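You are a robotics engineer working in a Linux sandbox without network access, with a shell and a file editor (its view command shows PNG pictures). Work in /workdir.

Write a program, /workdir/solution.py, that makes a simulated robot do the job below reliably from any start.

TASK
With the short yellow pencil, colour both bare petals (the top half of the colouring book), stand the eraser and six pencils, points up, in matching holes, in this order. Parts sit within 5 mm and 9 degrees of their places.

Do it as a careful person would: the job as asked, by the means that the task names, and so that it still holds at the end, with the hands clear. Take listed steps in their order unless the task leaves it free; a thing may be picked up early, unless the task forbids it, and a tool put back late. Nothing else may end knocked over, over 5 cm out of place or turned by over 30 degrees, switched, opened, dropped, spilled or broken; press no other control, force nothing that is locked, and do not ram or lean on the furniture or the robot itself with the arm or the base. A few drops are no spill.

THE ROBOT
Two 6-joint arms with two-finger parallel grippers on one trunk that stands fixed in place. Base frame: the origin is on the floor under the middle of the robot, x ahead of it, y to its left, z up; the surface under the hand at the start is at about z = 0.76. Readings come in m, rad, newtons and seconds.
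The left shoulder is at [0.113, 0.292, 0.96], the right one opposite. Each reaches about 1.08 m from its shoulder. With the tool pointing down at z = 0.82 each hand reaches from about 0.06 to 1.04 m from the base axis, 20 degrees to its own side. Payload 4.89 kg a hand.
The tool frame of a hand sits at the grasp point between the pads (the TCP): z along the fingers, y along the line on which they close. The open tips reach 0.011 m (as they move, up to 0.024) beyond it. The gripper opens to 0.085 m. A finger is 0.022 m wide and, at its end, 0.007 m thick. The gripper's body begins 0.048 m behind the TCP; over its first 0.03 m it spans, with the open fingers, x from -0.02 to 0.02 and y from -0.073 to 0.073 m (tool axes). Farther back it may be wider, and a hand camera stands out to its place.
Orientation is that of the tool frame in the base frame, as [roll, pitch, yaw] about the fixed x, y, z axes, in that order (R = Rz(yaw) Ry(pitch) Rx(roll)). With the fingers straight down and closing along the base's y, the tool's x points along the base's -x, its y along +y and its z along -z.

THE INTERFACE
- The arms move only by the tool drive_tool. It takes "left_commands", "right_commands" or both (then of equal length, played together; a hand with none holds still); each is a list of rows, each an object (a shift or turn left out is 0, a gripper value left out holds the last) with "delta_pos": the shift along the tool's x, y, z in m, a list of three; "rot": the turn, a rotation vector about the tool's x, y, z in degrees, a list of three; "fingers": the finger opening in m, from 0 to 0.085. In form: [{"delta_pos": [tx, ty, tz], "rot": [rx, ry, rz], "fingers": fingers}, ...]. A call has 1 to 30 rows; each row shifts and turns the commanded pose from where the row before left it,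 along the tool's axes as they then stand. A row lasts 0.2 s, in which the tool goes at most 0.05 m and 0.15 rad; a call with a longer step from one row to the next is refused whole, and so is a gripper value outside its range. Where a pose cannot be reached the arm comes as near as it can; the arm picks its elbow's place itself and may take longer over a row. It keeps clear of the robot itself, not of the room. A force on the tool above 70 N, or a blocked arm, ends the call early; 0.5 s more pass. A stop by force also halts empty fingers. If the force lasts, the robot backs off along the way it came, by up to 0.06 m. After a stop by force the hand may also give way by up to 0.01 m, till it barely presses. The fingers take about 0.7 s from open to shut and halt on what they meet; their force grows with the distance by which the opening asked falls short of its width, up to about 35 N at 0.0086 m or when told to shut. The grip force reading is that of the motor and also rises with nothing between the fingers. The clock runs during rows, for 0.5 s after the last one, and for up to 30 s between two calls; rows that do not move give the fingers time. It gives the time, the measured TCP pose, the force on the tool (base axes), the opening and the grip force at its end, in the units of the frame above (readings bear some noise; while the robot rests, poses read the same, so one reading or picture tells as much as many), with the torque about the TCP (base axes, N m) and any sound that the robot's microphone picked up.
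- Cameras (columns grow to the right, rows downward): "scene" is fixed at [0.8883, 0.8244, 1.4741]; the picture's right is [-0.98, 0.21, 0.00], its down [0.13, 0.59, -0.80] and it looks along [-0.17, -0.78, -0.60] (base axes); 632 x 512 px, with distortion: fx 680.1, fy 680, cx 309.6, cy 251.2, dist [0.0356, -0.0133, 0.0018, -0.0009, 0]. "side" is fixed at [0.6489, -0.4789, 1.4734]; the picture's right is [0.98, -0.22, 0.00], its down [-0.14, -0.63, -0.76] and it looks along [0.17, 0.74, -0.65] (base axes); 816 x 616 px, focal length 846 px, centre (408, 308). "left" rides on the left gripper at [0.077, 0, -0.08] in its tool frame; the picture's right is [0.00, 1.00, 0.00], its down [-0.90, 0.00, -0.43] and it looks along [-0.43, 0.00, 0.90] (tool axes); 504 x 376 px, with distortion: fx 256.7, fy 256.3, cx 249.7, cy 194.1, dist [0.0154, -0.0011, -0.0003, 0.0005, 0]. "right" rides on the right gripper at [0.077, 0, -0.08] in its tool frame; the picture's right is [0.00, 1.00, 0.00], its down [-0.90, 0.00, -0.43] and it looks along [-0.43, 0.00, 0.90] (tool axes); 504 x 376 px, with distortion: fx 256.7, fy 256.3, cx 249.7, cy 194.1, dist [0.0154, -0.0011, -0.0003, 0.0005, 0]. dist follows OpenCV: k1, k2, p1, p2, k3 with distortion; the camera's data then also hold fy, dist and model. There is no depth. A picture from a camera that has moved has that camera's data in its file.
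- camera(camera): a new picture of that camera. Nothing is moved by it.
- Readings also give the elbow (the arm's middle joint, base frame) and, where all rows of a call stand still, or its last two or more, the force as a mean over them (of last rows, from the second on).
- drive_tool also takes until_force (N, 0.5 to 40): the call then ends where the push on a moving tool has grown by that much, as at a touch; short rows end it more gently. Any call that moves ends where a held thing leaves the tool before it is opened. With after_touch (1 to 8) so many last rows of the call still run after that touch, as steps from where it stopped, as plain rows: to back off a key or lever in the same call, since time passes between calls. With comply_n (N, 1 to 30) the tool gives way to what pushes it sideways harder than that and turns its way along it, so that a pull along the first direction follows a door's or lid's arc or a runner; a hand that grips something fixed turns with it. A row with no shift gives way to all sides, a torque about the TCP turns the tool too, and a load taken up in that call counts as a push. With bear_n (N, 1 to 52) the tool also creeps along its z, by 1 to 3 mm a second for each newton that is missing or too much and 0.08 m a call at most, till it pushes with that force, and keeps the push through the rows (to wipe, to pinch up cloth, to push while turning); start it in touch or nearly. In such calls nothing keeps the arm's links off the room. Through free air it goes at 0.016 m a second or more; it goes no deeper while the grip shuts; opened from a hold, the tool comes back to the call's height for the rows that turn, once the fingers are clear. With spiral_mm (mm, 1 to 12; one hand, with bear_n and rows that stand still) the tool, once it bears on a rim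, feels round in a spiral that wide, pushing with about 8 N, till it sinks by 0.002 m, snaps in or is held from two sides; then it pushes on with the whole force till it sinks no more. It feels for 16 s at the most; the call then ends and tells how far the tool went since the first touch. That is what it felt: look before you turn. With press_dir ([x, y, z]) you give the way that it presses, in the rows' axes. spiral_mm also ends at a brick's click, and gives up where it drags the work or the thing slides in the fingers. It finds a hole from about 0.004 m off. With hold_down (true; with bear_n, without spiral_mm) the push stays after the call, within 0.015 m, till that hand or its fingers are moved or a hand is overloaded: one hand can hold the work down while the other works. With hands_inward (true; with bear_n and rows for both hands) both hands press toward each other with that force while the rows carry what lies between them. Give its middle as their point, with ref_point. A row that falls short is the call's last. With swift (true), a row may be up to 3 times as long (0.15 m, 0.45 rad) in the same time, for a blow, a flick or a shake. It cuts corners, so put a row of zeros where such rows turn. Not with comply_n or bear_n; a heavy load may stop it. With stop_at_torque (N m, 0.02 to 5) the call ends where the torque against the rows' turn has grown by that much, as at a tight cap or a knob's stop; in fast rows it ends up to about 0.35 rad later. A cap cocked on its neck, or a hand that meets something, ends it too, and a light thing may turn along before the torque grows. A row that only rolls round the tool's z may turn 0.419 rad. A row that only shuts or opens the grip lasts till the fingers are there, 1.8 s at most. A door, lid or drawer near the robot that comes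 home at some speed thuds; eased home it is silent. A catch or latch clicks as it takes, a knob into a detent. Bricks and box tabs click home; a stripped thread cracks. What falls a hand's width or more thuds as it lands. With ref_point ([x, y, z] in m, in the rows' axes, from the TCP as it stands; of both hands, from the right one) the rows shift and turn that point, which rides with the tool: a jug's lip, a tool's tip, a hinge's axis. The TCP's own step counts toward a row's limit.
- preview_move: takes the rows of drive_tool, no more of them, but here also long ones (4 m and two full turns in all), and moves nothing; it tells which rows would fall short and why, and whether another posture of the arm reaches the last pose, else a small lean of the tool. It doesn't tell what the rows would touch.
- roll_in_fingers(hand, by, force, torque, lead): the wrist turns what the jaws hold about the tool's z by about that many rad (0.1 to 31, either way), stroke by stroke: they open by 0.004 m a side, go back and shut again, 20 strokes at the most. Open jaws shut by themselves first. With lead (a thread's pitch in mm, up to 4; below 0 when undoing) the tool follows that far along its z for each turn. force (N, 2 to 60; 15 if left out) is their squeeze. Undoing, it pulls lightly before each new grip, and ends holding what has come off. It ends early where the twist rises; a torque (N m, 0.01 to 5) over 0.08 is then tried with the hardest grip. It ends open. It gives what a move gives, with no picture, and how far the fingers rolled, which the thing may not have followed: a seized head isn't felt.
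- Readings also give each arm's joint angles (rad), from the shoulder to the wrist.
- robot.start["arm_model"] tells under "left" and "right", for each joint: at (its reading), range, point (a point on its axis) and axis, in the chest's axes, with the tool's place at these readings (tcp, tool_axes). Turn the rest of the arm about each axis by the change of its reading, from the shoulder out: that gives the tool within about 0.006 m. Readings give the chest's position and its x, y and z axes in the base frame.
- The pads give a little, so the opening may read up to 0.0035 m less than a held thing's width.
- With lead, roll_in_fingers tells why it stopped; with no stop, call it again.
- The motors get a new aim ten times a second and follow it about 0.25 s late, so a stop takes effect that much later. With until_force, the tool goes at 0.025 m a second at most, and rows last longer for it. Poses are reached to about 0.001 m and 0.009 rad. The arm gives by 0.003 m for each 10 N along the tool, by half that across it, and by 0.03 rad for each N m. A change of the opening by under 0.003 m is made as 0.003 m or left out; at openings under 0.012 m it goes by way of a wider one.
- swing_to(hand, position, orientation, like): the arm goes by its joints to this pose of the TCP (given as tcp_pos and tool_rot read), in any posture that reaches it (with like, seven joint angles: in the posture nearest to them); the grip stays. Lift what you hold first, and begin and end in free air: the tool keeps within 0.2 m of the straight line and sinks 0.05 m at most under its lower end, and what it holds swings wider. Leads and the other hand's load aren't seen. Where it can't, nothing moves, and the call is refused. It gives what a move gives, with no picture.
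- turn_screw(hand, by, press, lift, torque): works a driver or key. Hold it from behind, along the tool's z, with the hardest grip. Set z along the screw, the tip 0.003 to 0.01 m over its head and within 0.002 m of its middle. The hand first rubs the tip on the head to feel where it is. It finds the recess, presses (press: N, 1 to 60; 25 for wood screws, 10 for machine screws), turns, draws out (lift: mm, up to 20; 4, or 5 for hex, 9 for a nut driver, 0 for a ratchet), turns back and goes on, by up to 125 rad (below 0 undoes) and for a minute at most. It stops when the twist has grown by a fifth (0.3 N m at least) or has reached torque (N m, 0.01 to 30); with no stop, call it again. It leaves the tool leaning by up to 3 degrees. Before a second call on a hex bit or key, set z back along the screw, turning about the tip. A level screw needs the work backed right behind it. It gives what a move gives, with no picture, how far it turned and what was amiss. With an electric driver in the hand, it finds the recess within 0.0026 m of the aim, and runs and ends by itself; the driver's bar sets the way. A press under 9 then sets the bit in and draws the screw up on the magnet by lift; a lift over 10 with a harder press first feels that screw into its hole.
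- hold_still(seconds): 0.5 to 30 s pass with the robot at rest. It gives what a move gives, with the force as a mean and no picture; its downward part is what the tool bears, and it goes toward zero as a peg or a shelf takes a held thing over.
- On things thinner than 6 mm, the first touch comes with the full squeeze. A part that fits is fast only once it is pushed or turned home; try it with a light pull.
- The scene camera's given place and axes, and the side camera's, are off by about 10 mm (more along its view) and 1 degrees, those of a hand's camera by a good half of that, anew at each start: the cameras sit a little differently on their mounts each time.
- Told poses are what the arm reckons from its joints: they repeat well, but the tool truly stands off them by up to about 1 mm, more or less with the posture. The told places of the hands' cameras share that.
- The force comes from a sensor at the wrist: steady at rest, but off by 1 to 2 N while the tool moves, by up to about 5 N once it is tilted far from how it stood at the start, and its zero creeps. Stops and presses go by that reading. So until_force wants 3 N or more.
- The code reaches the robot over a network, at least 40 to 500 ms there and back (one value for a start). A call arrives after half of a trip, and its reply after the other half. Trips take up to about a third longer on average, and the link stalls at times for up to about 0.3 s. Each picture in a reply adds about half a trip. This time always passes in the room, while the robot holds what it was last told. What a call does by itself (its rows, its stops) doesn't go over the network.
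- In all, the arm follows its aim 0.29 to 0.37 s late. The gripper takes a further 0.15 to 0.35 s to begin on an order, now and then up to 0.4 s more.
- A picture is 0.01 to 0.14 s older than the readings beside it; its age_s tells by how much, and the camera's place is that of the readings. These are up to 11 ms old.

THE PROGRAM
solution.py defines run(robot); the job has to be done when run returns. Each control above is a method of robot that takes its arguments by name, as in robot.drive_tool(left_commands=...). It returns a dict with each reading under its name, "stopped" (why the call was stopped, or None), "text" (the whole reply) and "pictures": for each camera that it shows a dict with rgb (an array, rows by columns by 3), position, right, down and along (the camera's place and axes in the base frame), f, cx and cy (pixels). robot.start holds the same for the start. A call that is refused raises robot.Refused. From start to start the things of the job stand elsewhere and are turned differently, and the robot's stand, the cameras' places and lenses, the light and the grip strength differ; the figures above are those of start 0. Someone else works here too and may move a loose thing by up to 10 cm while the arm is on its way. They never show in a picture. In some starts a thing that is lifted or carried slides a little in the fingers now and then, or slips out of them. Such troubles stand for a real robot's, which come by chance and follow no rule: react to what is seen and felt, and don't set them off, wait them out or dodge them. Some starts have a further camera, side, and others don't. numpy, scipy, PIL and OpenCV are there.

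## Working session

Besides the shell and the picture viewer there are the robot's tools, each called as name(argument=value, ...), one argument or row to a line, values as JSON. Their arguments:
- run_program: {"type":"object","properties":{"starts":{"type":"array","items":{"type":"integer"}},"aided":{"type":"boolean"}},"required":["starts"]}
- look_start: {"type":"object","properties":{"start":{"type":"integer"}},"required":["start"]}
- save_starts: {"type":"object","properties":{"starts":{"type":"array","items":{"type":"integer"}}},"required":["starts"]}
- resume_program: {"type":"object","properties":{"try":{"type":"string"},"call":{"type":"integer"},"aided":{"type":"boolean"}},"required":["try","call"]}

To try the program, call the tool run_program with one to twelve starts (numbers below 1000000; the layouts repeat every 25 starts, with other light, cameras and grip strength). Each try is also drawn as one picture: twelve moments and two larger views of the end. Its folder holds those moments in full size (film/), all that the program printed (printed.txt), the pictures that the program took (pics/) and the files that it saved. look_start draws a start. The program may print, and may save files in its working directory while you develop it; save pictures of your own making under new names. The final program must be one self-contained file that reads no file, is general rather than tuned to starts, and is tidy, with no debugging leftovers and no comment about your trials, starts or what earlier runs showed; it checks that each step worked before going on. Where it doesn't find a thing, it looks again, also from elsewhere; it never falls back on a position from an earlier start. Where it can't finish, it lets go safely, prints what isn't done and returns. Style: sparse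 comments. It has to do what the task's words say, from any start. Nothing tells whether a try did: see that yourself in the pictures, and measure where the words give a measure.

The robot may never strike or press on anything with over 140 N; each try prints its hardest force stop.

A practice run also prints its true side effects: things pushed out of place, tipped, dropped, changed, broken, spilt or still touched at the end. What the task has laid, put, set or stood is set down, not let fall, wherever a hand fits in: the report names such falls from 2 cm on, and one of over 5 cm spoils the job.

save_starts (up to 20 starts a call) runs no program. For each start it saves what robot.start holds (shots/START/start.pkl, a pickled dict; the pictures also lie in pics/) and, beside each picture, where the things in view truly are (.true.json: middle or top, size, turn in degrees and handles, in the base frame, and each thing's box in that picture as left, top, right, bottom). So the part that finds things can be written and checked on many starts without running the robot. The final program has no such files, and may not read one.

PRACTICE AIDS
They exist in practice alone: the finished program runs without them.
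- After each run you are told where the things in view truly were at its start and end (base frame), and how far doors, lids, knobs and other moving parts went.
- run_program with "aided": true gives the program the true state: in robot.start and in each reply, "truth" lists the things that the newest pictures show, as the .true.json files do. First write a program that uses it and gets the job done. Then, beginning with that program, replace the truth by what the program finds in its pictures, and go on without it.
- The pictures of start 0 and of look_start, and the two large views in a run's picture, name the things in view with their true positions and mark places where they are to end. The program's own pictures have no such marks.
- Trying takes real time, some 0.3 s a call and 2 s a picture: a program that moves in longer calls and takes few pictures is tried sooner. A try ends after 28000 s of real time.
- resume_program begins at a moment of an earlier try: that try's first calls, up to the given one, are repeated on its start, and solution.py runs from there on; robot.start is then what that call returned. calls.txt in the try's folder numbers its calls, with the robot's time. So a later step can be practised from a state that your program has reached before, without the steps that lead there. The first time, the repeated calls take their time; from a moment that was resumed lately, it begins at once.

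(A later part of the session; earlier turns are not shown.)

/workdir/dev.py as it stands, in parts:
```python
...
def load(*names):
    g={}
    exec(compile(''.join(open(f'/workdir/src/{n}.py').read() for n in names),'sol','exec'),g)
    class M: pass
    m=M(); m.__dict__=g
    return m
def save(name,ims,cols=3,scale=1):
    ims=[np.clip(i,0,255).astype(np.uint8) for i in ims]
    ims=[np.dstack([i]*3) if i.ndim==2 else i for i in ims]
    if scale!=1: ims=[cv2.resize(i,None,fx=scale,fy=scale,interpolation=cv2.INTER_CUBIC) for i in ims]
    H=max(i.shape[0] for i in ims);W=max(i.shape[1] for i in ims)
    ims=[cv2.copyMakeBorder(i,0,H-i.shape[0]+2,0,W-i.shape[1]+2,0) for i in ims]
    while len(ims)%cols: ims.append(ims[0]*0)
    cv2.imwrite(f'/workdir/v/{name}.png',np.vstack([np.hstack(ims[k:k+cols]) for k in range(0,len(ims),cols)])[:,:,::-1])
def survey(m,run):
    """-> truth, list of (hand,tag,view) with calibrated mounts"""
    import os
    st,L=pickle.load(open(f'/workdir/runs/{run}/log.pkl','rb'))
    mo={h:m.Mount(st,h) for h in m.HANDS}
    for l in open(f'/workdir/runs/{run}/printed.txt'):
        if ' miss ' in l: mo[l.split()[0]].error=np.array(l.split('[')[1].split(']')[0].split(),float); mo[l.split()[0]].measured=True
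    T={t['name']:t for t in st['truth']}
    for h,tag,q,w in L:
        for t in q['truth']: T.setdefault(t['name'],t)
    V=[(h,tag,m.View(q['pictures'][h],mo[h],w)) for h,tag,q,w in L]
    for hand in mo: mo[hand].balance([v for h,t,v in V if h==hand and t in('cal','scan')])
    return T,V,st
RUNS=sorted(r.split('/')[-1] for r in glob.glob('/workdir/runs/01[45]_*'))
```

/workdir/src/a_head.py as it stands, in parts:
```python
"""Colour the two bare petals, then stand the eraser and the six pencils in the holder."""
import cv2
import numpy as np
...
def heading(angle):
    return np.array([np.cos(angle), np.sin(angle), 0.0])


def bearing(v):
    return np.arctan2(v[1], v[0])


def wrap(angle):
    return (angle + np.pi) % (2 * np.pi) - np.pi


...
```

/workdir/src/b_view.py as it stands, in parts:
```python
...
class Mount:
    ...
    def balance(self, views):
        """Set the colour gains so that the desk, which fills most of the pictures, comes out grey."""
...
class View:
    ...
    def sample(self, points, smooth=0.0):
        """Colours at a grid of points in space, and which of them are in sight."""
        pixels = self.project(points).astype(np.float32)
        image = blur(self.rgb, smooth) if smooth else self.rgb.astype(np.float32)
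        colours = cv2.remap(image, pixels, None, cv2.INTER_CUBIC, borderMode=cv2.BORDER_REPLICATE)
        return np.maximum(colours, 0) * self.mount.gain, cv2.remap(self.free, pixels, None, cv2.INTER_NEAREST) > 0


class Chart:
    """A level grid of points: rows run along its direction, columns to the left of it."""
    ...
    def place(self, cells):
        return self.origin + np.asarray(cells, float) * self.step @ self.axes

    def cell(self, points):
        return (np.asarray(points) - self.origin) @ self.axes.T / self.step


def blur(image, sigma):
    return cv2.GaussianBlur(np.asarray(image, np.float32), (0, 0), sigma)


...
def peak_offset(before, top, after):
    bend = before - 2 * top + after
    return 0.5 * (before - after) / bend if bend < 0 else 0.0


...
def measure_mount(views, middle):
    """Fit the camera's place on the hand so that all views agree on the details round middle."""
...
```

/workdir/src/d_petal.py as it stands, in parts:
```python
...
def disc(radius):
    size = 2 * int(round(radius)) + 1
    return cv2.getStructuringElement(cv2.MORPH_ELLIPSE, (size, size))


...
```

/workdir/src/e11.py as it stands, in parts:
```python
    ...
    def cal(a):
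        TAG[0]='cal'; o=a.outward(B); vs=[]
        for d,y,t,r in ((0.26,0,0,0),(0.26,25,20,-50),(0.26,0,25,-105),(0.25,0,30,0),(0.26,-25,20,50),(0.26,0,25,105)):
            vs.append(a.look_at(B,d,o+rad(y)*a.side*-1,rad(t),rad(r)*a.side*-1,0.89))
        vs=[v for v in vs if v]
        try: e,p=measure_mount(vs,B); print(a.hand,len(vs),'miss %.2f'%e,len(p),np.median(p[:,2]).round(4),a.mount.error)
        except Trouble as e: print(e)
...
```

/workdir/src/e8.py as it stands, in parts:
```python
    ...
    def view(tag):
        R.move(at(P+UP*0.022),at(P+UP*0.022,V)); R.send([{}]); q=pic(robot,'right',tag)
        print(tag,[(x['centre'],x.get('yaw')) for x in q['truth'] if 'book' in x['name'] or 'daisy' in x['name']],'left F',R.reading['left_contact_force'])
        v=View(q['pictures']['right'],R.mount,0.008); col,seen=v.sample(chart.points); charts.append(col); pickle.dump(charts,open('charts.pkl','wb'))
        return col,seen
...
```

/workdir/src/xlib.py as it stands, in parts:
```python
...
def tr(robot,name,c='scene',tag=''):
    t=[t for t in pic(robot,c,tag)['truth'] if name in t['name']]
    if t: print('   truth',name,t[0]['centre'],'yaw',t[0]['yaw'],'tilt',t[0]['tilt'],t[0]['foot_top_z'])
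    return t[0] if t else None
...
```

```bash
cd /workdir; cat > t9.py <<'E'
from dev import *
m=load('a_head','b_view','c_arm','d_petal'); blur=m.blur
ref=None
for run in [RUNS[1]]+RUNS:
    T,V,st=survey(m,run); B=np.array(T['top half of the colouring book']['centre']); B[2]=0.7645
    for hand in m.HANDS:
        vs=[v for h,t,v in V if h==hand and t in('cal','scan','petal')]
        old=vs[0].mount.error.copy()
        e,p=m.measure_mount(vs,B+[-0.03,0,0]); print('   ',hand,round(e,2),len(p),np.median(p[:,2]).round(4),old,vs[0].mount.error)
    ch=m.Chart(B+[0.0,0.0,0],(0.11,0.11),0.0004)
    o=[]
    for h,t,v in V:
        if t not in('cal','scan','petal'): continue
        c,s=v.sample(ch.points)
        if s.mean()<0.9: continue
        g=np.log(c[...,1]+8); g=blur(g,1.5)-blur(g,8)
        if ref is None: ref=g[30:-30,30:-30]; break
        sc=cv2.matchTemplate(g,ref,cv2.TM_CCOEFF_NORMED); r,c=np.unravel_index(sc.argmax(),sc.shape)
        o.append('%s%s(%.1f,%.1f)'%(h[0],t[0],(r-30+m.peak_offset(*sc[r-1:r+2,c]))*.4,(c-30+m.peak_offset(*sc[r,c-1:c+2]))*.4))
    print(run,*o)
E
python t9.py
```

```text
    left 0.15 66 0.7641 [-0.0011  0.0006 -0.0038  0.0025  0.0029 -0.0115] [-0.001   0.001  -0.0035  0.0017  0.0024 -0.006 ]
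    right 0.13 62 0.7644 [-0.001   0.0004  0.0038  0.0027  0.0108  0.0012] [-0.001   0.0001  0.0043  0.0029  0.0099 -0.0018]
014_start10
    left 0.14 66 0.7644 [ 0.001  -0.0004  0.0024 -0.0037 -0.0006  0.0013] [-0.0018  0.      0.0081 -0.0035 -0.0014  0.0047]
    right 0.11 65 0.764 [ 0.003  -0.0008 -0.0003 -0.0025  0.0052 -0.0055] [ 0.0045 -0.0008 -0.0033 -0.0026  0.0051 -0.0051]
014_start1 rc(-1.6,-2.2) rc(-1.5,-2.5) rc(-1.3,-2.3) rc(-2.3,-2.3) rc(-1.6,-1.9) rc(-1.6,-2.0) rp(-1.4,-2.2) lc(-0.2,-1.1) lc(-0.2,-0.8) lc(-0.1,-0.9) lc(0.0,-1.1) lc(-0.4,-1.0) lc(-0.4,-0.9) ls(-0.4,-1.0) ls(-0.3,-0.9) ls(-0.2,-1.1)
    left 0.15 66 0.7641 [-0.0011  0.0006 -0.0038  0.0025  0.0029 -0.0115] [-0.001   0.001  -0.0035  0.0017  0.0024 -0.006 ]
    right 0.13 62 0.7644 [-0.001   0.0004  0.0038  0.0027  0.0108  0.0012] [-0.001   0.0001  0.0043  0.0029  0.0099 -0.0018]
014_start10 rc(-0.0,-0.0) rc(-0.2,-0.1) rc(-0.1,0.1) rc(-0.2,-0.1) rc(-0.4,0.2) rc(-0.0,0.2) rp(-0.1,0.1) lc(-0.6,-0.5) lc(-0.2,-0.2) lc(-0.1,-0.4) lc(-0.5,-0.3) lc(-0.6,-0.7) lc(-0.4,-0.7) ls(-0.8,-0.4) ls(-0.2,0.1)
    left 0.15 63 0.7643 [-0.0045 -0.0028 -0.011  -0.0001 -0.0069 -0.0076] [-0.0043 -0.0026 -0.0101  0.0009 -0.009  -0.0086]
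    right 0.22 49 0.7636 [ 0.0024 -0.001   0.001  -0.0164 -0.007   0.0126] [ 0.0039 -0.0021 -0.0022 -0.0165 -0.0065  0.0034]
014_start13 rc(-2.2,-1.5) rc(-2.0,-1.9) rc(-1.7,-2.2) rc(-3.4,-2.1) rc(-2.7,-1.0) rc(-2.2,-1.1) rp(-2.0,-1.7) lc(-0.9,-0.5) lc(-0.9,-0.4) lc(-1.0,-0.4) lc(-0.9,-0.4) lc(-0.9,-0.8) lc(-1.1,-0.7) ls(-1.0,-0.4) ls(-1.0,-0.5)
    left 0.19 68 0.7636 [-0.0058 -0.0018  0.0103 -0.002   0.0013  0.0063] [-0.0026 -0.0021  0.0053 -0.0014 -0.0017  0.0034]
    right 0.18 61 0.764 [ 0.0033  0.0006  0.0002  0.0009  0.0052 -0.0085] [ 0.0023  0.0013  0.0015  0.0008  0.0065 -0.003 ]
014_start2 rc(0.1,-0.5) rc(0.5,-0.9) rc(0.3,-0.5) rc(-0.5,-0.5) rc(-0.3,0.3) rc(0.3,-0.3) rp(0.3,-0.4) lc(-0.5,-0.2) lc(-0.4,0.1) lc(-0.5,-0.0) lc(-1.8,-0.1) lc(-1.3,-1.2) lc(-0.6,-0.7) ls(-1.1,-0.1) ls(-0.4,-0.0) ls(-0.7,-0.1)
    left 0.12 61 0.7638 [-0.0016 -0.0006 -0.0023  0.0033 -0.0041 -0.0066] [-0.0006 -0.0003 -0.0032  0.0028 -0.0061 -0.0024]
    right 0.15 60 0.7628 [ 0.0006 -0.0018  0.0011  0.0039 -0.0129  0.0036] [ 0.0017 -0.0024 -0.0008  0.0036 -0.0135 -0.0002]
014_start7 rc(-1.0,-2.6) rc(-0.3,-4.0) rc(-0.2,-3.2) rc(-2.5,-3.8) rc(-1.6,-1.9) rc(-1.1,-1.9) rp(-0.6,-2.7) lc(-1.4,-1.7) lc(-1.0,-1.3) lc(-0.9,-1.6) lc(-1.8,-1.3) lc(-1.5,-2.1) lc(-1.4,-1.9) ls(-1.6,-1.5) ls(-1.1,-1.3)
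    left 0.19 70 0.7639 [-0.004  -0.0021  0.008  -0.0056  0.008  -0.0052] [-0.0041 -0.0015  0.0077 -0.0037  0.0084 -0.0038]
    right 0.12 54 0.7651 [-0.0045 -0.0018 -0.0018  0.0015  0.0017  0.0113] [-0.0042 -0.0022 -0.0021  0.0016  0.0011  0.0072]
014_start8 rc(-0.5,-1.2) rc(-0.4,-0.8) rc(-0.6,-1.0) rc(0.0,-1.2) rc(-0.3,-1.4) rc(-0.5,-1.5) rp(-0.6,-1.1) lc(-2.2,-1.6) lc(-1.5,-1.3) lc(-1.7,-1.6) lc(-2.6,-1.3) lc(-2.2,-2.1) lc(-1.7,-1.9) ls(-2.2,-1.5) ls(-1.8,-1.1) ls(-2.0,-1.8)
```

```bash
cd /workdir; cat > src/e_find.py <<'E'


# ---------------------------------------------------------------- pencils and eraser

Kind = namedtuple("Kind", "name tint length width thickness head")
Sighting = namedtuple("Sighting", "place yaw score lead")

ERASER = Kind("eraser", "sleeve", 0.062, 0.023, 0.012, 0.02)
PENCILS = [Kind(tint + " pencil", tint, 0.076 if tint == "orange" else 0.088, 0.008, 0.007, 0.016)
           for tint in ("orange", "grey", "blue", "green", "red", "yellow")]
YELLOW = PENCILS[-1]

# hue and its spread in degrees, and the saturations between which the tint begins to count
TINTS = {"orange": (22, 7, 0.25, 0.55), "blue": (221, 14, 0.15, 0.45), "green": (127, 25, 0.08, 0.35),
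         "red": (0, 9, 0.2, 0.5), "yellow": (46, 8, 0.2, 0.55), "sleeve": (212, 12, 0.1, 0.3),
         "wood": (28, 14, 0.07, 0.25), "cover": (337, 10, 0.25, 0.45)}


def ramp(values, low, high):
    return np.clip((values - low) / (high - low), 0, 1)


def hue_saturation_value(colours):
    return cv2.split(cv2.cvtColor(np.float32(colours), cv2.COLOR_RGB2HSV))


def likeness(colours, tint):
    hue, saturation, _ = hue_saturation_value(colours)
    middle, spread, low, high = TINTS[tint]
    return np.exp(-0.5 * (((hue - middle + 180) % 360 - 180) / spread) ** 2) * ramp(saturation, low, high)


def evidence(kind, colours, step):
    """How much each cell looks like the thing's body, and like its head: the point or the white end."""
    _, saturation, value = hue_saturation_value(colours)
    value, pale = np.log(blur(value, 0.0007 / step) + 5), ramp(saturation, 0.25, 0.1)
    if kind.tint == "grey":
        dark = cv2.morphologyEx(value, cv2.MORPH_BLACKHAT, disc(0.011 / step))
        body = ramp(dark, 0.02, 0.25) * pale
    else:
        body = likeness(colours, kind.tint)
    if kind is ERASER:
        head = ramp(cv2.morphologyEx(value, cv2.MORPH_TOPHAT, disc(0.018 / step)), 0.02, 0.2) * pale
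    else:
        head = likeness(colours, "wood") * ramp(saturation, 0.65, 0.45)
    return np.float32(body), np.float32(head)


def outline_score(kind, body, head, step, poses, pitch):
    """How well the thing's outline fits at each pose: row, column, angle."""
    row, col, cos, sin = np.float32([*poses[:, :2].T, np.cos(poses[:, 2]), np.sin(poses[:, 2])])[..., None]

    def mean(image, along, across):
        spans = [np.linspace(*ends, 2 + int(abs(ends[1] - ends[0]) / pitch)) / step for ends in (along, across)]
        a, b = np.float32(np.meshgrid(*spans)).reshape(2, 1, -1)
        return cv2.remap(image, col + a * sin + b * cos, row + a * cos - b * sin, cv2.INTER_LINEAR).mean(1)

    def contrast(image, along, half, gap):
        flanks = [mean(image, along, (side * (half + gap), side * (half + gap + 0.003))) for side in (1, -1)]
        return mean(image, along, (-half, half)) - np.maximum(*flanks)

    butt, neck, half = -kind.length / 2, kind.length / 2 - kind.head, kind.width / 2 - 0.001
    across, gap = (-half, half), 0.002 + 0.2 * kind.width
    shaft = contrast(body, (butt + 0.001, neck - 0.001), half, gap)
    ends = [mean(body, (end, end + way * 0.005), across) - mean(body, (end, end - way * 0.005), across)
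            for end, way in ((butt, 1), (neck, -1))]
    if kind is ERASER:
        point = contrast(head, (neck + 0.003, -butt - 0.002), half - 0.002, gap + 0.002)
    else:
        point = contrast(head, (neck + 0.001, -butt - 0.006), 0.0018, 0.003)
    return np.maximum(shaft + 0.25 * sum(ends), 0) * (0.15 + np.maximum(point, 0))


def find(kind, colours, seen, chart):
    """The likeliest pose of a lying thing on a chart, and its lead over the reverse direction."""
    step = chart.step
    body, head = [image * seen for image in evidence(kind, colours, step)]
    smooth = blur(body, 0.2 * kind.width / step)
    ridge = cv2.morphologyEx(smooth, cv2.MORPH_TOPHAT, disc(kind.width / step))
    stride = max(int(round(0.25 * kind.width / step)), 1)
    cells = np.argwhere(ridge[::stride, ::stride] > 0.2) * stride
    if len(cells) == 0:
        return Sighting(chart.origin, 0.0, 0.0, 0.0)
    angles = np.radians(np.arange(0, 360, 6))
    poses = np.c_[np.repeat(cells, len(angles), 0), np.tile(angles, len(cells))]
    soft = [blur(image, 0.001 / step) for image in (body, head)]
    scores = np.concatenate([outline_score(kind, *soft, step, poses[k:k + 30000], 0.006)
                             for k in range(0, len(poses), 30000)])

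    def refine(pose, reach):
        grid = np.stack(np.meshgrid(*[np.linspace(-1, 1, 9)] * 3), -1).reshape(-1, 3)
        for scale in (1, 0.4, 0.15):
            along, across, spin = (grid * scale * [reach / step, 0.003 / step, 0.08]).T
            cos, sin = np.cos(pose[2]), np.sin(pose[2])
            near = pose + np.c_[along * cos - across * sin, along * sin + across * cos, spin]
            fit = outline_score(kind, body, head, step, near, 0.0012)
            pose = near[fit.argmax()]
        return float(fit.max()), pose

    first = refine(poses[scores.argmax()], 0.004)
    back = first[1] + [*(-kind.head / step * np.array([np.cos(first[1][2]), np.sin(first[1][2])])), np.pi]
    (low, _), (score, pose) = sorted([first, refine(back, 0.016)], key=lambda entry: entry[0])
    return Sighting(chart.place(pose[:2]), wrap(pose[2] + bearing(chart.axes[0])), score, score - low)


def mosaic(views, chart):
    """The median of what the views show on a chart, and how many of them see each cell."""
    samples = [view.sample(chart.points) for view in views]
    count = np.sum([seen for _, seen in samples], 0)
    ranked = np.sort([np.where(seen[..., None], colours, np.float32(1e3)) for colours, seen in samples], 0)
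    middle = [np.take_along_axis(ranked, np.maximum(k, 0)[None, ..., None], 0)[0] for k in ((count - 1) // 2, count // 2)]
    return np.where(count[..., None] > 0, sum(middle) / 2, np.float32(150)), count
E
sed -i 's/^import cv2$/from collections import namedtuple\n\nimport cv2/' src/a_head.py
python - <<'E'
s=open('/workdir/dev.py').read()
s=s.replace("    for hand in mo: mo[hand].balance(","""    cf=f'/workdir/runs/{run}/cal.pkl'
    if not os.path.exists(cf):
        B=np.array(T['top half of the colouring book']['centre'])+[-0.03,0,0]
        for hand in mo: m.measure_mount([v for h,t,v in V if h==hand and t in('cal','scan','petal')],B)
        pickle.dump({h:mo[h].error for h in mo},open(cf,'wb'))
    for h,e in pickle.load(open(cf,'rb')).items(): mo[h].error=e
    for hand in mo: mo[hand].balance(""")
open('/workdir/dev.py','w').write(s)
E
cat > t10.py <<'E'
from dev import *
import time
m=load('a_head','b_view','c_arm','d_petal','e_find')
def tru(T,k): return [t for n,t in T.items() if k.name in n][0]
def err(s,t):
    y=np.radians(t['yaw']); d=s.place-t['centre']
    return '%s %.2f/%.2f(%.1f,%.1f,%.0f)'%(t['name'].split()[1][:3],s.score,s.lead,d@m.heading(y)*1e3,d@m.heading(y+np.pi/2)*1e3,np.degrees(m.wrap(s.yaw-y)))
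for run in RUNS:
    T,V,st=survey(m,run); B=np.array(T['top half of the colouring book']['centre'])
    vs=[v for h,t,v in V if t in('cal','scan')]
    ch=m.Chart([B[0]-0.09,B[1]+0.18,0.7645],(0.5,0.7),0.00125)
    t0=time.time(); col,n=m.mosaic(vs,ch); t1=time.time()
    print(run,*[err(m.find(k,col,n>0,ch),tru(T,k)) for k in [m.ERASER]+m.PENCILS],'%.1f %.1f'%(t1-t0,time.time()-t1))
    o=[]; t0=time.time()
    for h,tag,v in V:
        if tag.startswith('hover'):
            k=[k for k in [m.ERASER]+m.PENCILS if k.name in tag][0]; t=tru(T,k)
            ch=m.Chart(np.r_[t['centre'][:2],sum(t['foot_top_z'])/2],(0.2,0.2),0.0006)
            o.append(err(m.find(k,*v.sample(ch.points),ch),t))
    print('      hover',*o,'%.1f'%(time.time()-t0))
E
python t10.py
```

```text
014_start1 era 1.26/1.08(-0.5,-1.8,-5) ora 1.07/0.69(1.7,-1.0,1) gre 0.73/0.59(-0.3,-1.3,2) blu 0.83/0.63(0.2,-0.8,-0) gre 1.09/0.89(0.1,-0.5,-1) red 1.01/0.76(1.1,-1.0,-1) yel 1.14/0.87(1.5,0.5,-0) 0.5 0.6
      hover yel 1.21/0.76(0.3,0.3,-0) era 1.45/1.26(-4.5,-1.1,-0) red 1.03/0.78(2.7,-0.1,0) blu 0.79/0.60(1.6,0.1,0) gre 1.09/0.93(-1.0,-1.2,2) ora 1.14/0.76(1.8,-0.5,0) 0.4
014_start10 era 1.45/1.26(-2.1,-0.3,0) ora 1.20/0.79(0.4,-0.3,-1) gre 0.52/0.39(1.0,0.7,1) blu 0.92/0.72(-0.6,0.7,-0) gre 0.66/0.45(2.3,-0.2,-0) red 1.07/0.78(2.0,1.0,-0) yel 0.96/0.68(2.9,-0.1,-0) 0.5 0.7
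      hover yel 1.09/0.85(3.0,-0.1,0) era 1.45/1.24(-3.3,0.5,3) red 1.10/0.88(2.6,0.3,1) blu 1.19/0.99(-0.7,1.1,-0) gre 0.77/0.61(1.1,1.6,-1) 0.5
014_start13 era 1.14/0.90(-1.7,-1.4,-8) ora 1.19/0.72(0.9,-0.4,-0) gre 0.96/0.81(0.3,-2.9,3) blu 0.91/0.71(0.3,-0.9,0) gre 0.93/0.73(0.0,0.8,-0) red 1.10/0.84(1.3,0.9,-0) yel 0.61/0.34(2.8,-1.0,0) 0.4 0.6
      hover yel 0.84/0.59(2.2,0.0,0) era 1.01/0.48(-0.3,-0.5,-9) red 1.33/1.09(0.6,0.4,0) gre 0.92/0.72(0.8,0.1,0) blu 0.85/0.65(1.1,-0.1,-0) gre 1.07/0.92(-0.4,-0.4,0) ora 1.24/0.95(2.2,-0.6,0) 0.6
014_start2 era 1.29/1.05(1.3,1.0,-2) ora 1.23/0.82(2.3,0.2,0) gre 0.82/0.69(1.3,-2.0,1) blu 0.59/0.39(1.1,0.4,1) gre 1.14/0.95(-1.0,-0.0,1) red 1.16/0.92(0.7,-0.6,0) yel 0.89/0.54(2.0,-2.5,0) 0.4 0.6
      hover era 0.97/0.70(-0.1,1.3,10) red 1.37/1.13(0.6,-0.5,-0) gre 1.23/1.03(-0.7,-0.2,-0) blu 0.80/0.59(0.8,0.4,-0) gre 0.78/0.64(1.0,-1.4,1) ora 1.26/0.93(2.5,0.5,0) 0.5
014_start7 era 1.02/0.67(-0.9,-2.1,-4) ora 1.26/0.93(-0.2,0.6,-0) gre 0.75/0.60(0.4,-1.8,1) blu 0.93/0.73(1.3,-0.0,-0) gre 0.87/0.67(0.6,-1.9,-1) red 1.23/0.96(2.5,-1.3,-1) yel 1.03/0.71(4.8,-0.0,-1) 0.5 0.6
      hover yel 0.98/0.77(1.7,-0.9,0) era 1.47/1.19(-3.9,0.8,0) red 1.07/0.76(2.2,-0.4,-0) gre 0.93/0.70(0.8,-0.5,0) blu 0.87/0.66(1.9,-0.1,-0) gre 0.86/0.64(1.2,0.1,-1) ora 1.36/0.79(-0.6,0.8,-1) 0.6
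014_start8 era 1.40/1.21(-5.1,-0.6,-0) ora 1.29/0.76(2.2,1.5,-0) gre 0.74/0.60(-0.8,1.2,-3) blu 0.91/0.72(-0.4,1.4,0) gre 0.91/0.71(-0.2,0.4,0) red 1.09/0.71(0.8,-0.6,-0) yel 0.95/0.68(1.8,0.1,0) 0.5 0.7
      hover era 1.35/1.16(-3.0,-0.9,-2) red 0.89/0.61(0.8,-1.1,-0) gre 0.99/0.80(1.5,0.1,-0) blu 0.85/0.65(0.5,1.0,1) gre 0.66/0.52(1.4,0.7,-3) ora 1.30/0.87(1.2,0.9,-1) 0.5
```

```bash
cd /workdir; sed -i 's/across, gap = (-half, half), 0.002 + 0.2 \* kind.width/across, gap = (-half, half), 0.003/' src/e_find.py; cat > t11.py <<'E'
exec(open('t10.py').read().split('for run in RUNS')[0])
def away(ch,t):
    y=np.radians(t['yaw']); d=ch.points-t['centre']
    return (abs(d@m.heading(y))>t['size'][0]/2+0.01)|(abs(d@m.heading(y+np.pi/2))>t['size'][1]/2+0.012)
for run in RUNS:
    T,V,st=survey(m,run); B=np.array(T['top half of the colouring book']['centre'])
    vs=[v for h,t,v in V if t in('cal','scan')]
    ch=m.Chart([B[0]-0.05,B[1]+0.18,0.7645],(0.6,0.8),0.00125)
    col,n=m.mosaic(vs,ch); o=[]
    for k in [m.ERASER]+m.PENCILS:
        s=m.find(k,col,(n>0)&away(ch,tru(T,k)),ch); o.append('%s %.2f(%.2f,%.2f)'%(k.tint,s.score,*(s.place-B+[.896,-.031,0])[:2]))
    print(run,*o)
    best={}; o=[]; good={}
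    for h,tag,v in V:
        if tag.startswith('hover') or tag=='scan':
          for k in [m.ERASER]+m.PENCILS:
            t=tru(T,k); ch=m.Chart(np.r_[v.tool_place[:2],sum(t['foot_top_z'])/2],(0.3,0.3),0.0008); c,seen=v.sample(ch.points)
            s=m.find(k,c,seen&away(ch,t),ch)
            if s.score>best.get(k.tint,(0,))[0]: best[k.tint]=(s.score,*(s.place-B+[.896,-.031,0])[:2])
            if k.name in tag and k is m.ERASER: o.append(err(m.find(k,c,seen,ch),t))
    print('    single',*['%s %.2f(%.2f,%.2f)'%(k,*b) for k,b in best.items()],*o)
E
python t11.py
```

```text
014_start1 sleeve 0.18(0.78,0.34) orange 0.16(1.08,-0.22) grey 0.49(0.86,0.09) blue 0.09(0.82,0.41) green 0.08(0.84,0.45) red 0.12(1.10,-0.24) yellow 0.17(0.81,0.46)
    single grey 0.68(0.81,0.36) sleeve 0.47(0.77,0.32) blue 0.49(0.81,0.41) orange 0.78(0.83,0.44) green 0.53(0.82,0.45) red 0.64(0.82,0.42) yellow 0.35(0.81,0.46) era 1.45/1.26(-4.5,-0.2,0)
014_start10 sleeve 0.13(0.81,0.48) orange 0.36(1.07,-0.21) grey 0.16(0.81,0.30) blue 0.09(0.81,0.42) green 0.11(0.81,0.44) red 0.14(1.08,-0.17) yellow 0.27(0.81,0.46)
    single sleeve 0.32(0.86,0.38) grey 0.79(0.81,0.36) blue 0.59(0.81,0.41) orange 0.69(0.81,0.44) green 0.56(0.81,0.45) red 0.64(0.81,0.42) yellow 0.50(0.81,0.46) era 1.46/1.24(-3.6,-0.5,1)
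014_start13 sleeve 0.15(1.14,-0.13) orange 0.16(0.80,0.40) grey 0.23(1.08,0.23) blue 0.16(0.80,0.42) green 0.07(0.83,0.45) red 0.16(1.10,-0.21) yellow 0.13(0.81,0.46)
    single sleeve 0.46(0.87,0.31) orange 0.73(0.81,0.41) grey 0.79(0.80,0.36) blue 0.55(0.81,0.41) red 0.60(0.81,0.42) green 0.52(0.81,0.45) yellow 0.46(0.80,0.46) era 1.23/0.71(-0.2,-0.0,-2)
014_start2 sleeve 0.18(1.14,-0.13) orange 0.26(1.08,-0.25) grey 0.29(0.85,0.09) blue 0.10(0.81,0.41) green 0.08(0.81,0.45) red 0.12(1.06,-0.25) yellow 0.10(1.02,-0.21)
    single sleeve 0.32(0.85,0.38) grey 0.52(0.85,0.09) blue 0.41(0.81,0.41) red 0.51(0.81,0.42) orange 0.52(0.81,0.44) green 0.37(0.81,0.45) yellow 0.28(0.81,0.46) era 1.39/1.10(0.8,0.8,-1)
014_start7 sleeve 0.18(1.14,-0.13) orange 0.23(0.80,0.40) grey 0.30(1.01,-0.16) blue 0.11(0.81,0.41) green 0.08(0.81,0.45) red 0.17(1.06,-0.24) yellow 0.07(0.81,0.46)
    single sleeve 0.36(0.88,0.31) orange 0.38(0.81,0.44) grey 0.58(0.81,0.36) red 0.36(0.81,0.42) blue 0.28(0.81,0.41) green 0.22(0.81,0.45) yellow 0.10(0.81,0.45) era 1.47/1.28(-3.9,-0.1,-0)
014_start8 sleeve 0.13(0.80,0.47) orange 0.16(0.83,0.40) grey 0.27(0.80,0.03) blue 0.09(0.80,0.41) green 0.07(0.84,0.45) red 0.19(1.08,-0.22) yellow 0.07(0.81,0.46)
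    single sleeve 0.35(0.86,0.38) orange 0.54(0.81,0.44) grey 0.62(0.80,0.36) red 0.50(0.80,0.42) blue 0.43(0.81,0.41) green 0.35(0.81,0.45) yellow 0.23(0.80,0.46) era 1.44/1.25(-2.8,0.3,-1)
```

```bash
cd /workdir; cat > t12.py <<'E'
from dev import *
m=load('a_head','b_view','c_arm','d_petal','e_find')
ims=[]
for run in RUNS:
    T,V,st=survey(m,run); H=np.array(T['pencil stand']['centre']); H[2]=0.7985
    ch=m.Chart(H,(0.066,0.17),0.00035)
    vs=[v for h,t,v in V if t=='holder']
    c,s=vs[0].sample(ch.points); ims.append(c)
    c,s=vs[2].sample(ch.points); ims.append(np.log(c.min(-1)+10)*100-270)
    c,n=m.mosaic([v for h,t,v in V if t in('scan',)],ch); ims.append(c)
save('a',ims,3)
E
python t12.py
```

```text
(no output)
```

View /workdir/v/a.png

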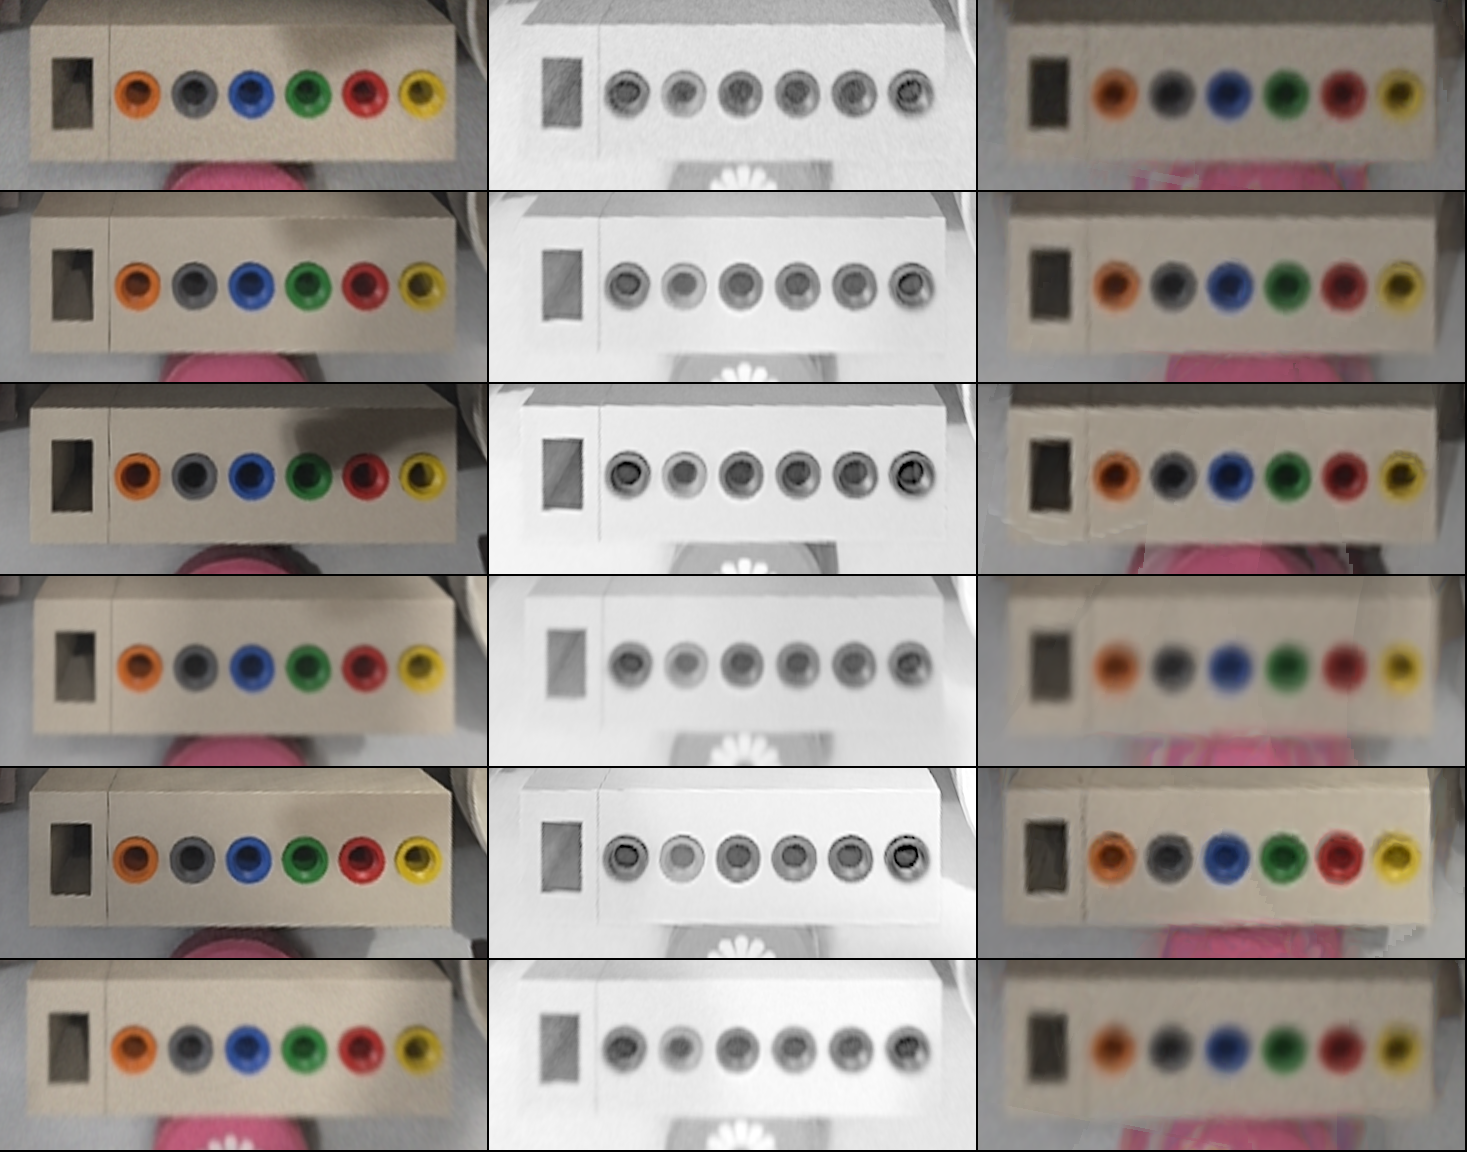

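```bash
cd /workdir; cat > t13.py <<'E'
from dev import *
L=pickle.load(open(glob.glob('runs/013*/log.pkl')[0],'rb'))
P=[(t,q['pictures'][c]['rgb']) for c,t,q in L if c=='left']
print([t for t,_ in P])
idx=[i for i,(t,_) in enumerate(P) if t=='slant']
sel=P[idx[0]:idx[0]+8]; sel=[p for p in sel if p[0] in('slant','stands','hover','held','over','left')][:6]+[p for p in P[idx[4]:idx[4]+8] if p[0] in ('slant','stands','ready','held','over','left')]
print([t for t,_ in sel])
save('a',[p for t,p in sel],3)
E
python t13.py
```

```text
['', 'hover', 'slant', '', 'stands', 'hover', 'held', 'over', 'in', 'left', '', 'hover', 'slant', '', 'stands', 'ready', 'held', 'over', 'in', 'left', '', 'hover', 'slant', '', 'stands', 'ready', 'held', 'over', 'in', 'left', '', 'hover', 'slant', '', 'stands', 'ready', 'held', 'over', 'in', 'left', '', 'hover', 'slant', '', 'stands', 'ready', 'held', 'over', 'in', 'left', '', 'hover', 'slant', '', 'stands', 'ready', 'held', 'over', 'in', 'left']
['slant', 'stands', 'hover', 'held', 'over', 'left', 'slant', 'stands', 'ready', 'held', 'over', 'left']
```

View /workdir/v/a.png

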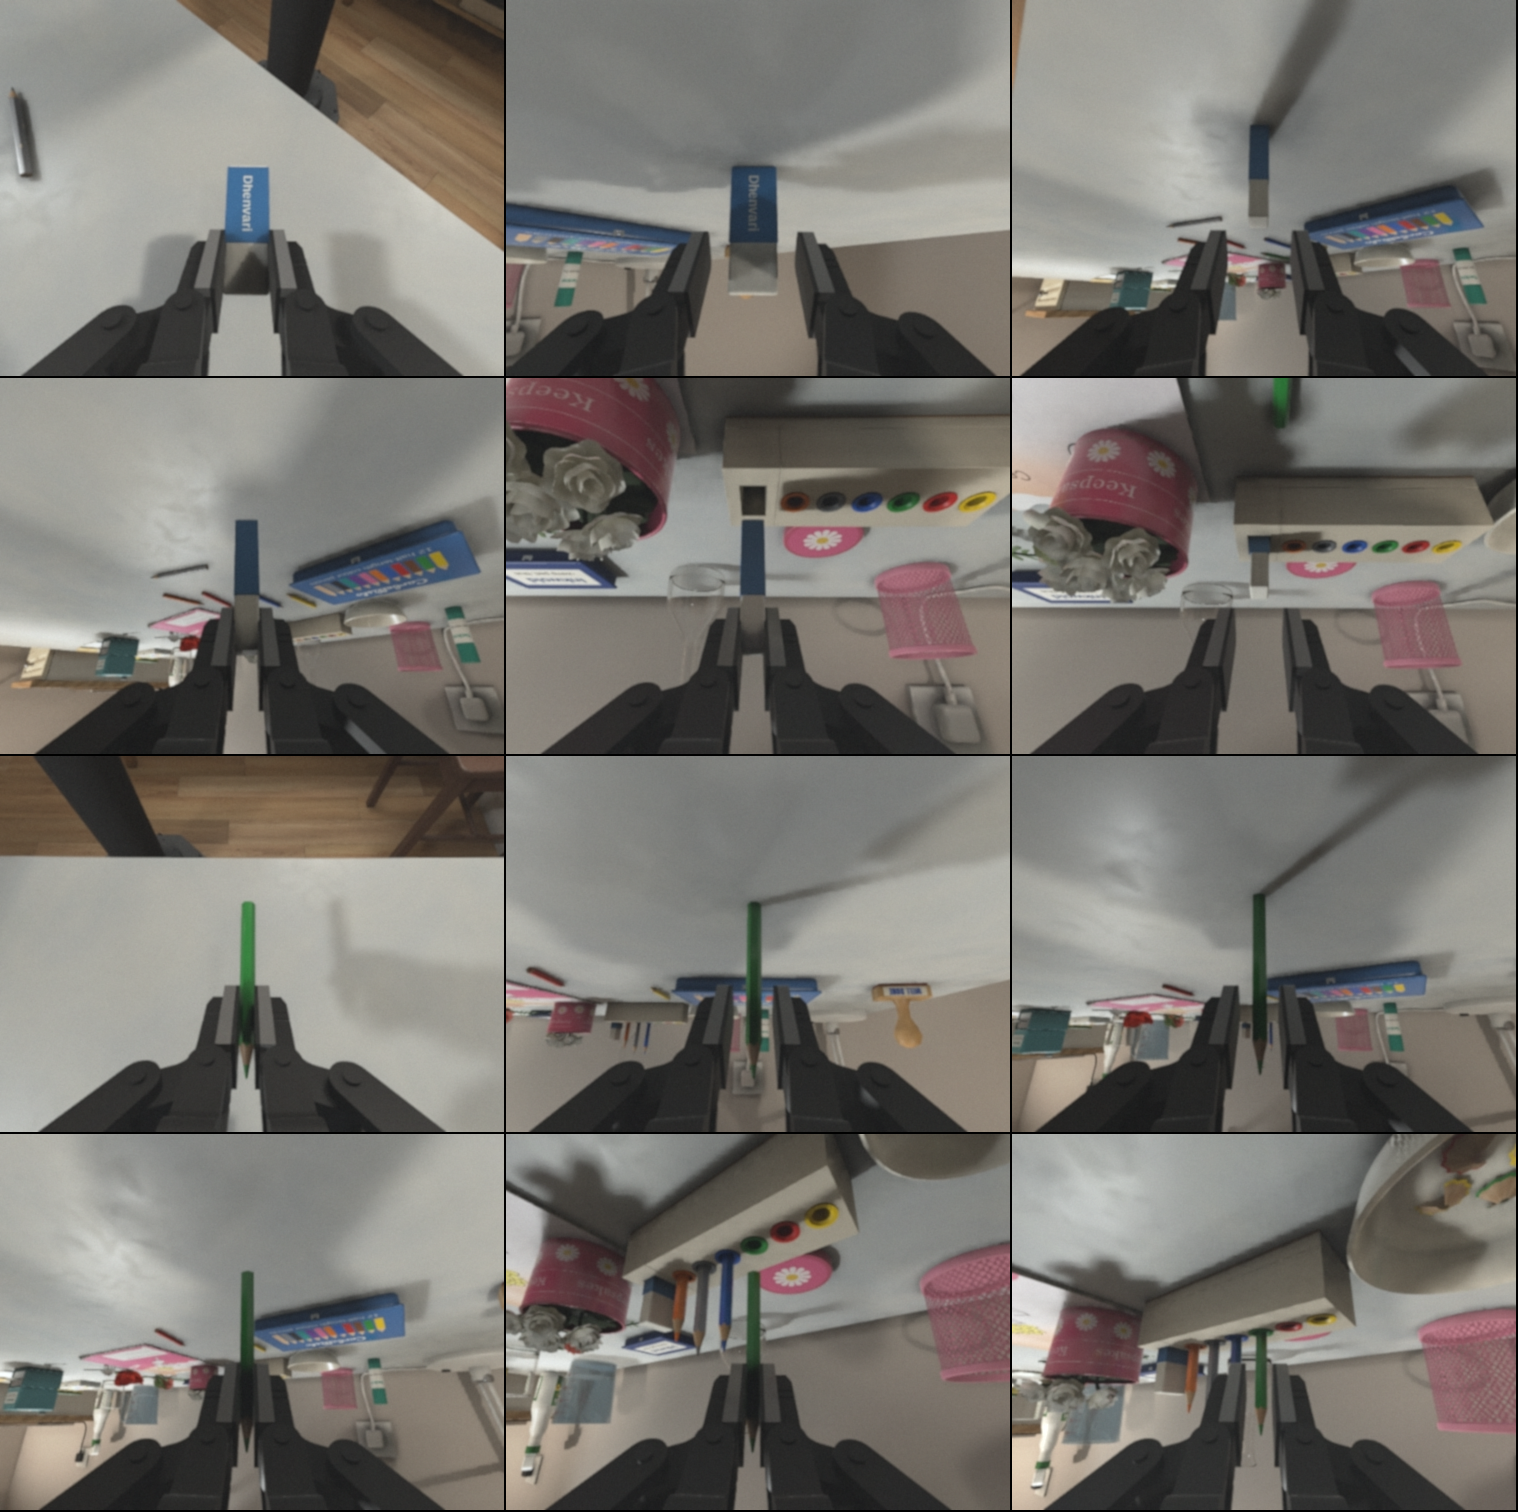

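```bash
cd /workdir; sed -n 1,75p runs/013*/printed.txt | cut -c1-210
```

```text
   truth white eraser [0.926, 0.187, 0.766] yaw -119.0 tilt 0 [0.76, 0.772]
t11 down [0.9257 0.1871 0.7829] e [-0.3  0.1  0. ] [-0. -1. -0.] F [-0.3, -0.2, 0.4] w 0.04 stopped in row 10 (left hand): the force on the tool changed
t13 shut [0.9256 0.1871 0.7844] e [-0.4  0.1  0. ] [-0. -1. -0.] F [-0.6, -0.6, 1.5] w 0.0208 
   truth white eraser [0.6, 0.399, 0.766] yaw 45.0 tilt 0 [0.76, 0.772]
t37 down [0.6184 0.4177 0.784 ] e [-0.2  0.1  0. ] [-1.  1. -1.] F [-0.2, -0.5, 0.9] w 0.04 stopped in row 9 (left hand): the force on the tool changed 
[0.     0.     0.0001]
t40 shut [0.6183 0.418  0.7851] e [-0.3  0.4  0.1] [ 0. -0. -2.] F [-0.1, -0.3, 1.0] w 0.0208 
   truth white eraser [0.6, 0.399, 0.815] yaw 44.0 tilt 0 [0.809, 0.821]
butt [0.0269 0.     0.0542]
t48 stood [0.5858 0.3866 0.8175] e [-0.1  0.2  0. ] [-2.  0. -5.] F [0.5, 1.0, -0.4] w 0.0208 stopped in row 7 (left hand): the force on the tool changed 
  at [599.5 400.1 760.1]
   truth white eraser [0.599, 0.4, 0.791] yaw -37.0 tilt 90 [0.76, 0.822]
   truth white eraser [0.599, 0.4, 0.791] yaw 44.0 tilt 90 [0.76, 0.822]
   truth white eraser [0.6, 0.401, 0.852] yaw 45.0 tilt 89 [0.821, 0.883]
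   truth white eraser [1.011, 0.123, 0.848] yaw 67.0 tilt 90 [0.817, 0.88]
  at [1010.7  123.9  770.4]
   truth white eraser [1.01, 0.123, 0.801] yaw 70.0 tilt 90 [0.77, 0.832]
   truth white eraser [1.01, 0.123, 0.801] yaw -112.0 tilt 90 [0.77, 0.832]
   truth worn orange [0.733, 0.116, 0.763] yaw 4.0 tilt 0 [0.76, 0.767]
t87 down [0.7327 0.116  0.7849] e [-0.3  0.   0. ] [-1.  3. -5.] F [0.3, -0.5, 0.3] w 0.0192 stopped in row 10 (left hand): the force on the tool changed
t88 shut [0.7327 0.116  0.785 ] e [-0.3  0.   0.1] [-1.  3. -5.] F [-0.1, -0.5, -0.1] w 0.008 
   truth worn orange [0.6, 0.4, 0.763] yaw 0.0 tilt 0 [0.76, 0.767]
t104 down [0.6216 0.4001 0.7852] e [0.2 0.1 0. ] [ 1. -0.  0.] F [-0.6, -1.9, 0.5] w 0.0205 stopped in row 8 (left hand): the force on the tool changed 
[0.     0.     0.0002]
t106 shut [0.6216 0.4001 0.7853] e [0.2 0.1 0.1] [ 1. -0.  0.] F [-0.1, -1.4, 0.7] w 0.008 
   truth worn orange [0.6, 0.4, 0.813] yaw 0.0 tilt 0 [0.81, 0.816]
butt [0.0266 0.     0.0577]
t114 stood [0.5783 0.4002 0.8195] e [0.3 0.2 0. ] [-2.  1. -2.] F [0.5, 1.3, -0.9] w 0.008 stopped in row 9 (left hand): the force on the tool changed 
  at [600.2 400.  759.9]
   truth worn orange [0.6, 0.4, 0.798] yaw -75.0 tilt 90 [0.76, 0.836]
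   truth worn orange [0.599, 0.401, 0.798] yaw 98.0 tilt 90 [0.76, 0.836]
   truth worn orange [0.599, 0.4, 0.798] yaw -80.0 tilt 90 [0.76, 0.836]
t121 regrip [0.585  0.4093 0.8214] e [-0.4  0.7 -0. ] [-1.  1.  3.] F [0.2, 1.2, -0.5] w 0.0067 
   truth worn orange [0.6, 0.4, 0.848] yaw 16.0 tilt 90 [0.81, 0.886]
   truth worn orange [1.01, 0.146, 0.857] yaw -1.0 tilt 90 [0.819, 0.895]
  at [1011.7  145.3  770.3] [0.6 1.7 0.3]
t137  [0.997  0.1558 0.8318] e [-0.1 -0.6  0. ] [-4. -2.  1.] F [0.6, 1.7, 0.3] w 0.0067 stopped in row 27 (left hand): the force on the tool changed
   truth worn orange [1.011, 0.146, 0.808] yaw -54.0 tilt 90 [0.77, 0.846]
t140 open [0.997  0.1558 0.8318] e [-0.1 -0.6  0. ] [-4. -2.  1.] F [0.3, 1.8, 0.0] w 0.0122 
   truth worn orange [1.011, 0.146, 0.808] yaw -65.0 tilt 90 [0.77, 0.846]
   truth short grey [0.665, 0.207, 0.763] yaw -112.0 tilt 0 [0.76, 0.767]
t152 down [0.6649 0.2065 0.7845] e [-0.1 -0.5  0. ] [-3.  2. -1.] F [0.5, 0.1, 0.8] w 0.0198 stopped in row 9 (left hand): the force on the tool changed 
t153 shut [0.6649 0.2065 0.7844] e [-0.1 -0.5 -0.1] [-3.  2. -1.] F [0.6, 0.0, 0.3] w 0.0 
   truth short grey [0.745, 0.223, 0.763] yaw -112.0 tilt 0 [0.76, 0.767]
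t179 down [0.7352 0.1975 0.7854] e [ 0.5 -0.1  0. ] [-5.  1. -1.] F [0.2, -0.2, 0.2] w 0.0198 stopped in row 10 (left hand): the force on the tool changed
[0.     0.     0.0004]
t181 shut [0.7351 0.1975 0.7855] e [ 0.4 -0.1  0.1] [-5.  1. -1.] F [0.3, -0.2, -0.4] w 0.008 
   truth short grey [0.745, 0.223, 0.813] yaw -111.0 tilt 0 [0.81, 0.817]
butt [0.0348 0.     0.0662]
t190 stood [0.5772 0.3999 0.8324] e [-0.6 -0.1  0. ] [-1. -1.  0.] F [0.4, 1.4, 0.0] w 0.008 stopped in row 7 (left hand): the force on the tool changed 
  at [599.4 399.8 761.1]
   truth short grey [0.598, 0.399, 0.804] yaw 56.0 tilt 90 [0.76, 0.848]
   truth short grey [0.598, 0.399, 0.804] yaw 60.0 tilt 90 [0.76, 0.848]
   truth short grey [0.598, 0.399, 0.804] yaw -121.0 tilt 90 [0.76, 0.848]
t197 regrip [0.5841 0.408  0.8349] e [-0.5 -0.4  0.3] [-1.  0.  5.] F [0.6, 1.5, -0.8] w 0.0067 
   truth short grey [0.599, 0.4, 0.854] yaw 58.0 tilt 90 [0.81, 0.898]
   truth short grey [1.013, 0.169, 0.862] yaw 112.0 tilt 90 [0.818, 0.906]
  at [1013.4  168.5  800.2] [0.5 1.4 0.7]
t218 spiral [0.9986 0.1746 0.8444] e [0. 0. 0.] [0. 0. 0.] F [0.4, 1.8, 0.3] w 0.0067 stopped in row 2 (left hand): it sank and bears again, or is
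['the left tool went since the first touch: [-0.0001, -0.0043, -0.0295]', 'stopped in row 2 (left hand): it sank and bears again, or is held from two sides; the commanded pose is now the measured one']
  at [1013.7  164.3  770.8]
  at [1013.7  164.3  770.8]
t219  [0.9985 0.1746 0.8444] e [-0.1  0.   0. ] [ 1. -2.  2.] F [0.6, 1.6, 0.2] w 0.0067 stopped in row 4 (left hand): the force on the tool changed 
   truth short grey [1.012, 0.165, 0.814] yaw -63.0 tilt 89 [0.77, 0.858]
t222 open [0.9985 0.1746 0.8445] e [-0.1  0.   0.1] [ 1. -1.  2.] F [-0.1, 1.7, -0.3] w 0.0122 
   truth short grey [1.012, 0.166, 0.814] yaw -63.0 tilt 90 [0.77, 0.858]
   truth short blue [0.835, 0.212, 0.763] yaw -6.0 tilt 0 [0.76, 0.767]
t232 down [0.8353 0.2114 0.7845] e [ 0.3 -0.6  0. ] [-2. -2.  0.] F [0.3, -0.2, 1.1] w 0.0198 stopped in row 10 (left hand): the force on the tool changed
t234 shut [0.8353 0.2114 0.7846] e [ 0.3 -0.6  0.1] [-2. -2.  0.] F [0.4, 0.0, 0.5] w 0.008 
   truth short blue [0.6, 0.399, 0.763] yaw 0.0 tilt 0 [0.76, 0.767]
t250 down [0.6273 0.3982 0.7851] e [-0.1 -0.5  0. ] [ 0. -3. -1.] F [-0.1, -2.0, 0.8] w 0.0205 stopped in row 8 (left hand): the force on the tool changed 
[ 0.     -0.0003  0.0001]
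t252 shut [0.6273 0.3981 0.7853] e [-0.1 -0.6  0.2] [ 0. -3. -1.] F [-0.1, -1.9, 1.0] w 0.008 
   truth short blue [0.6, 0.398, 0.814] yaw -1.0 tilt 0 [0.81, 0.817]
butt [0.0349 0.     0.066 ]
```

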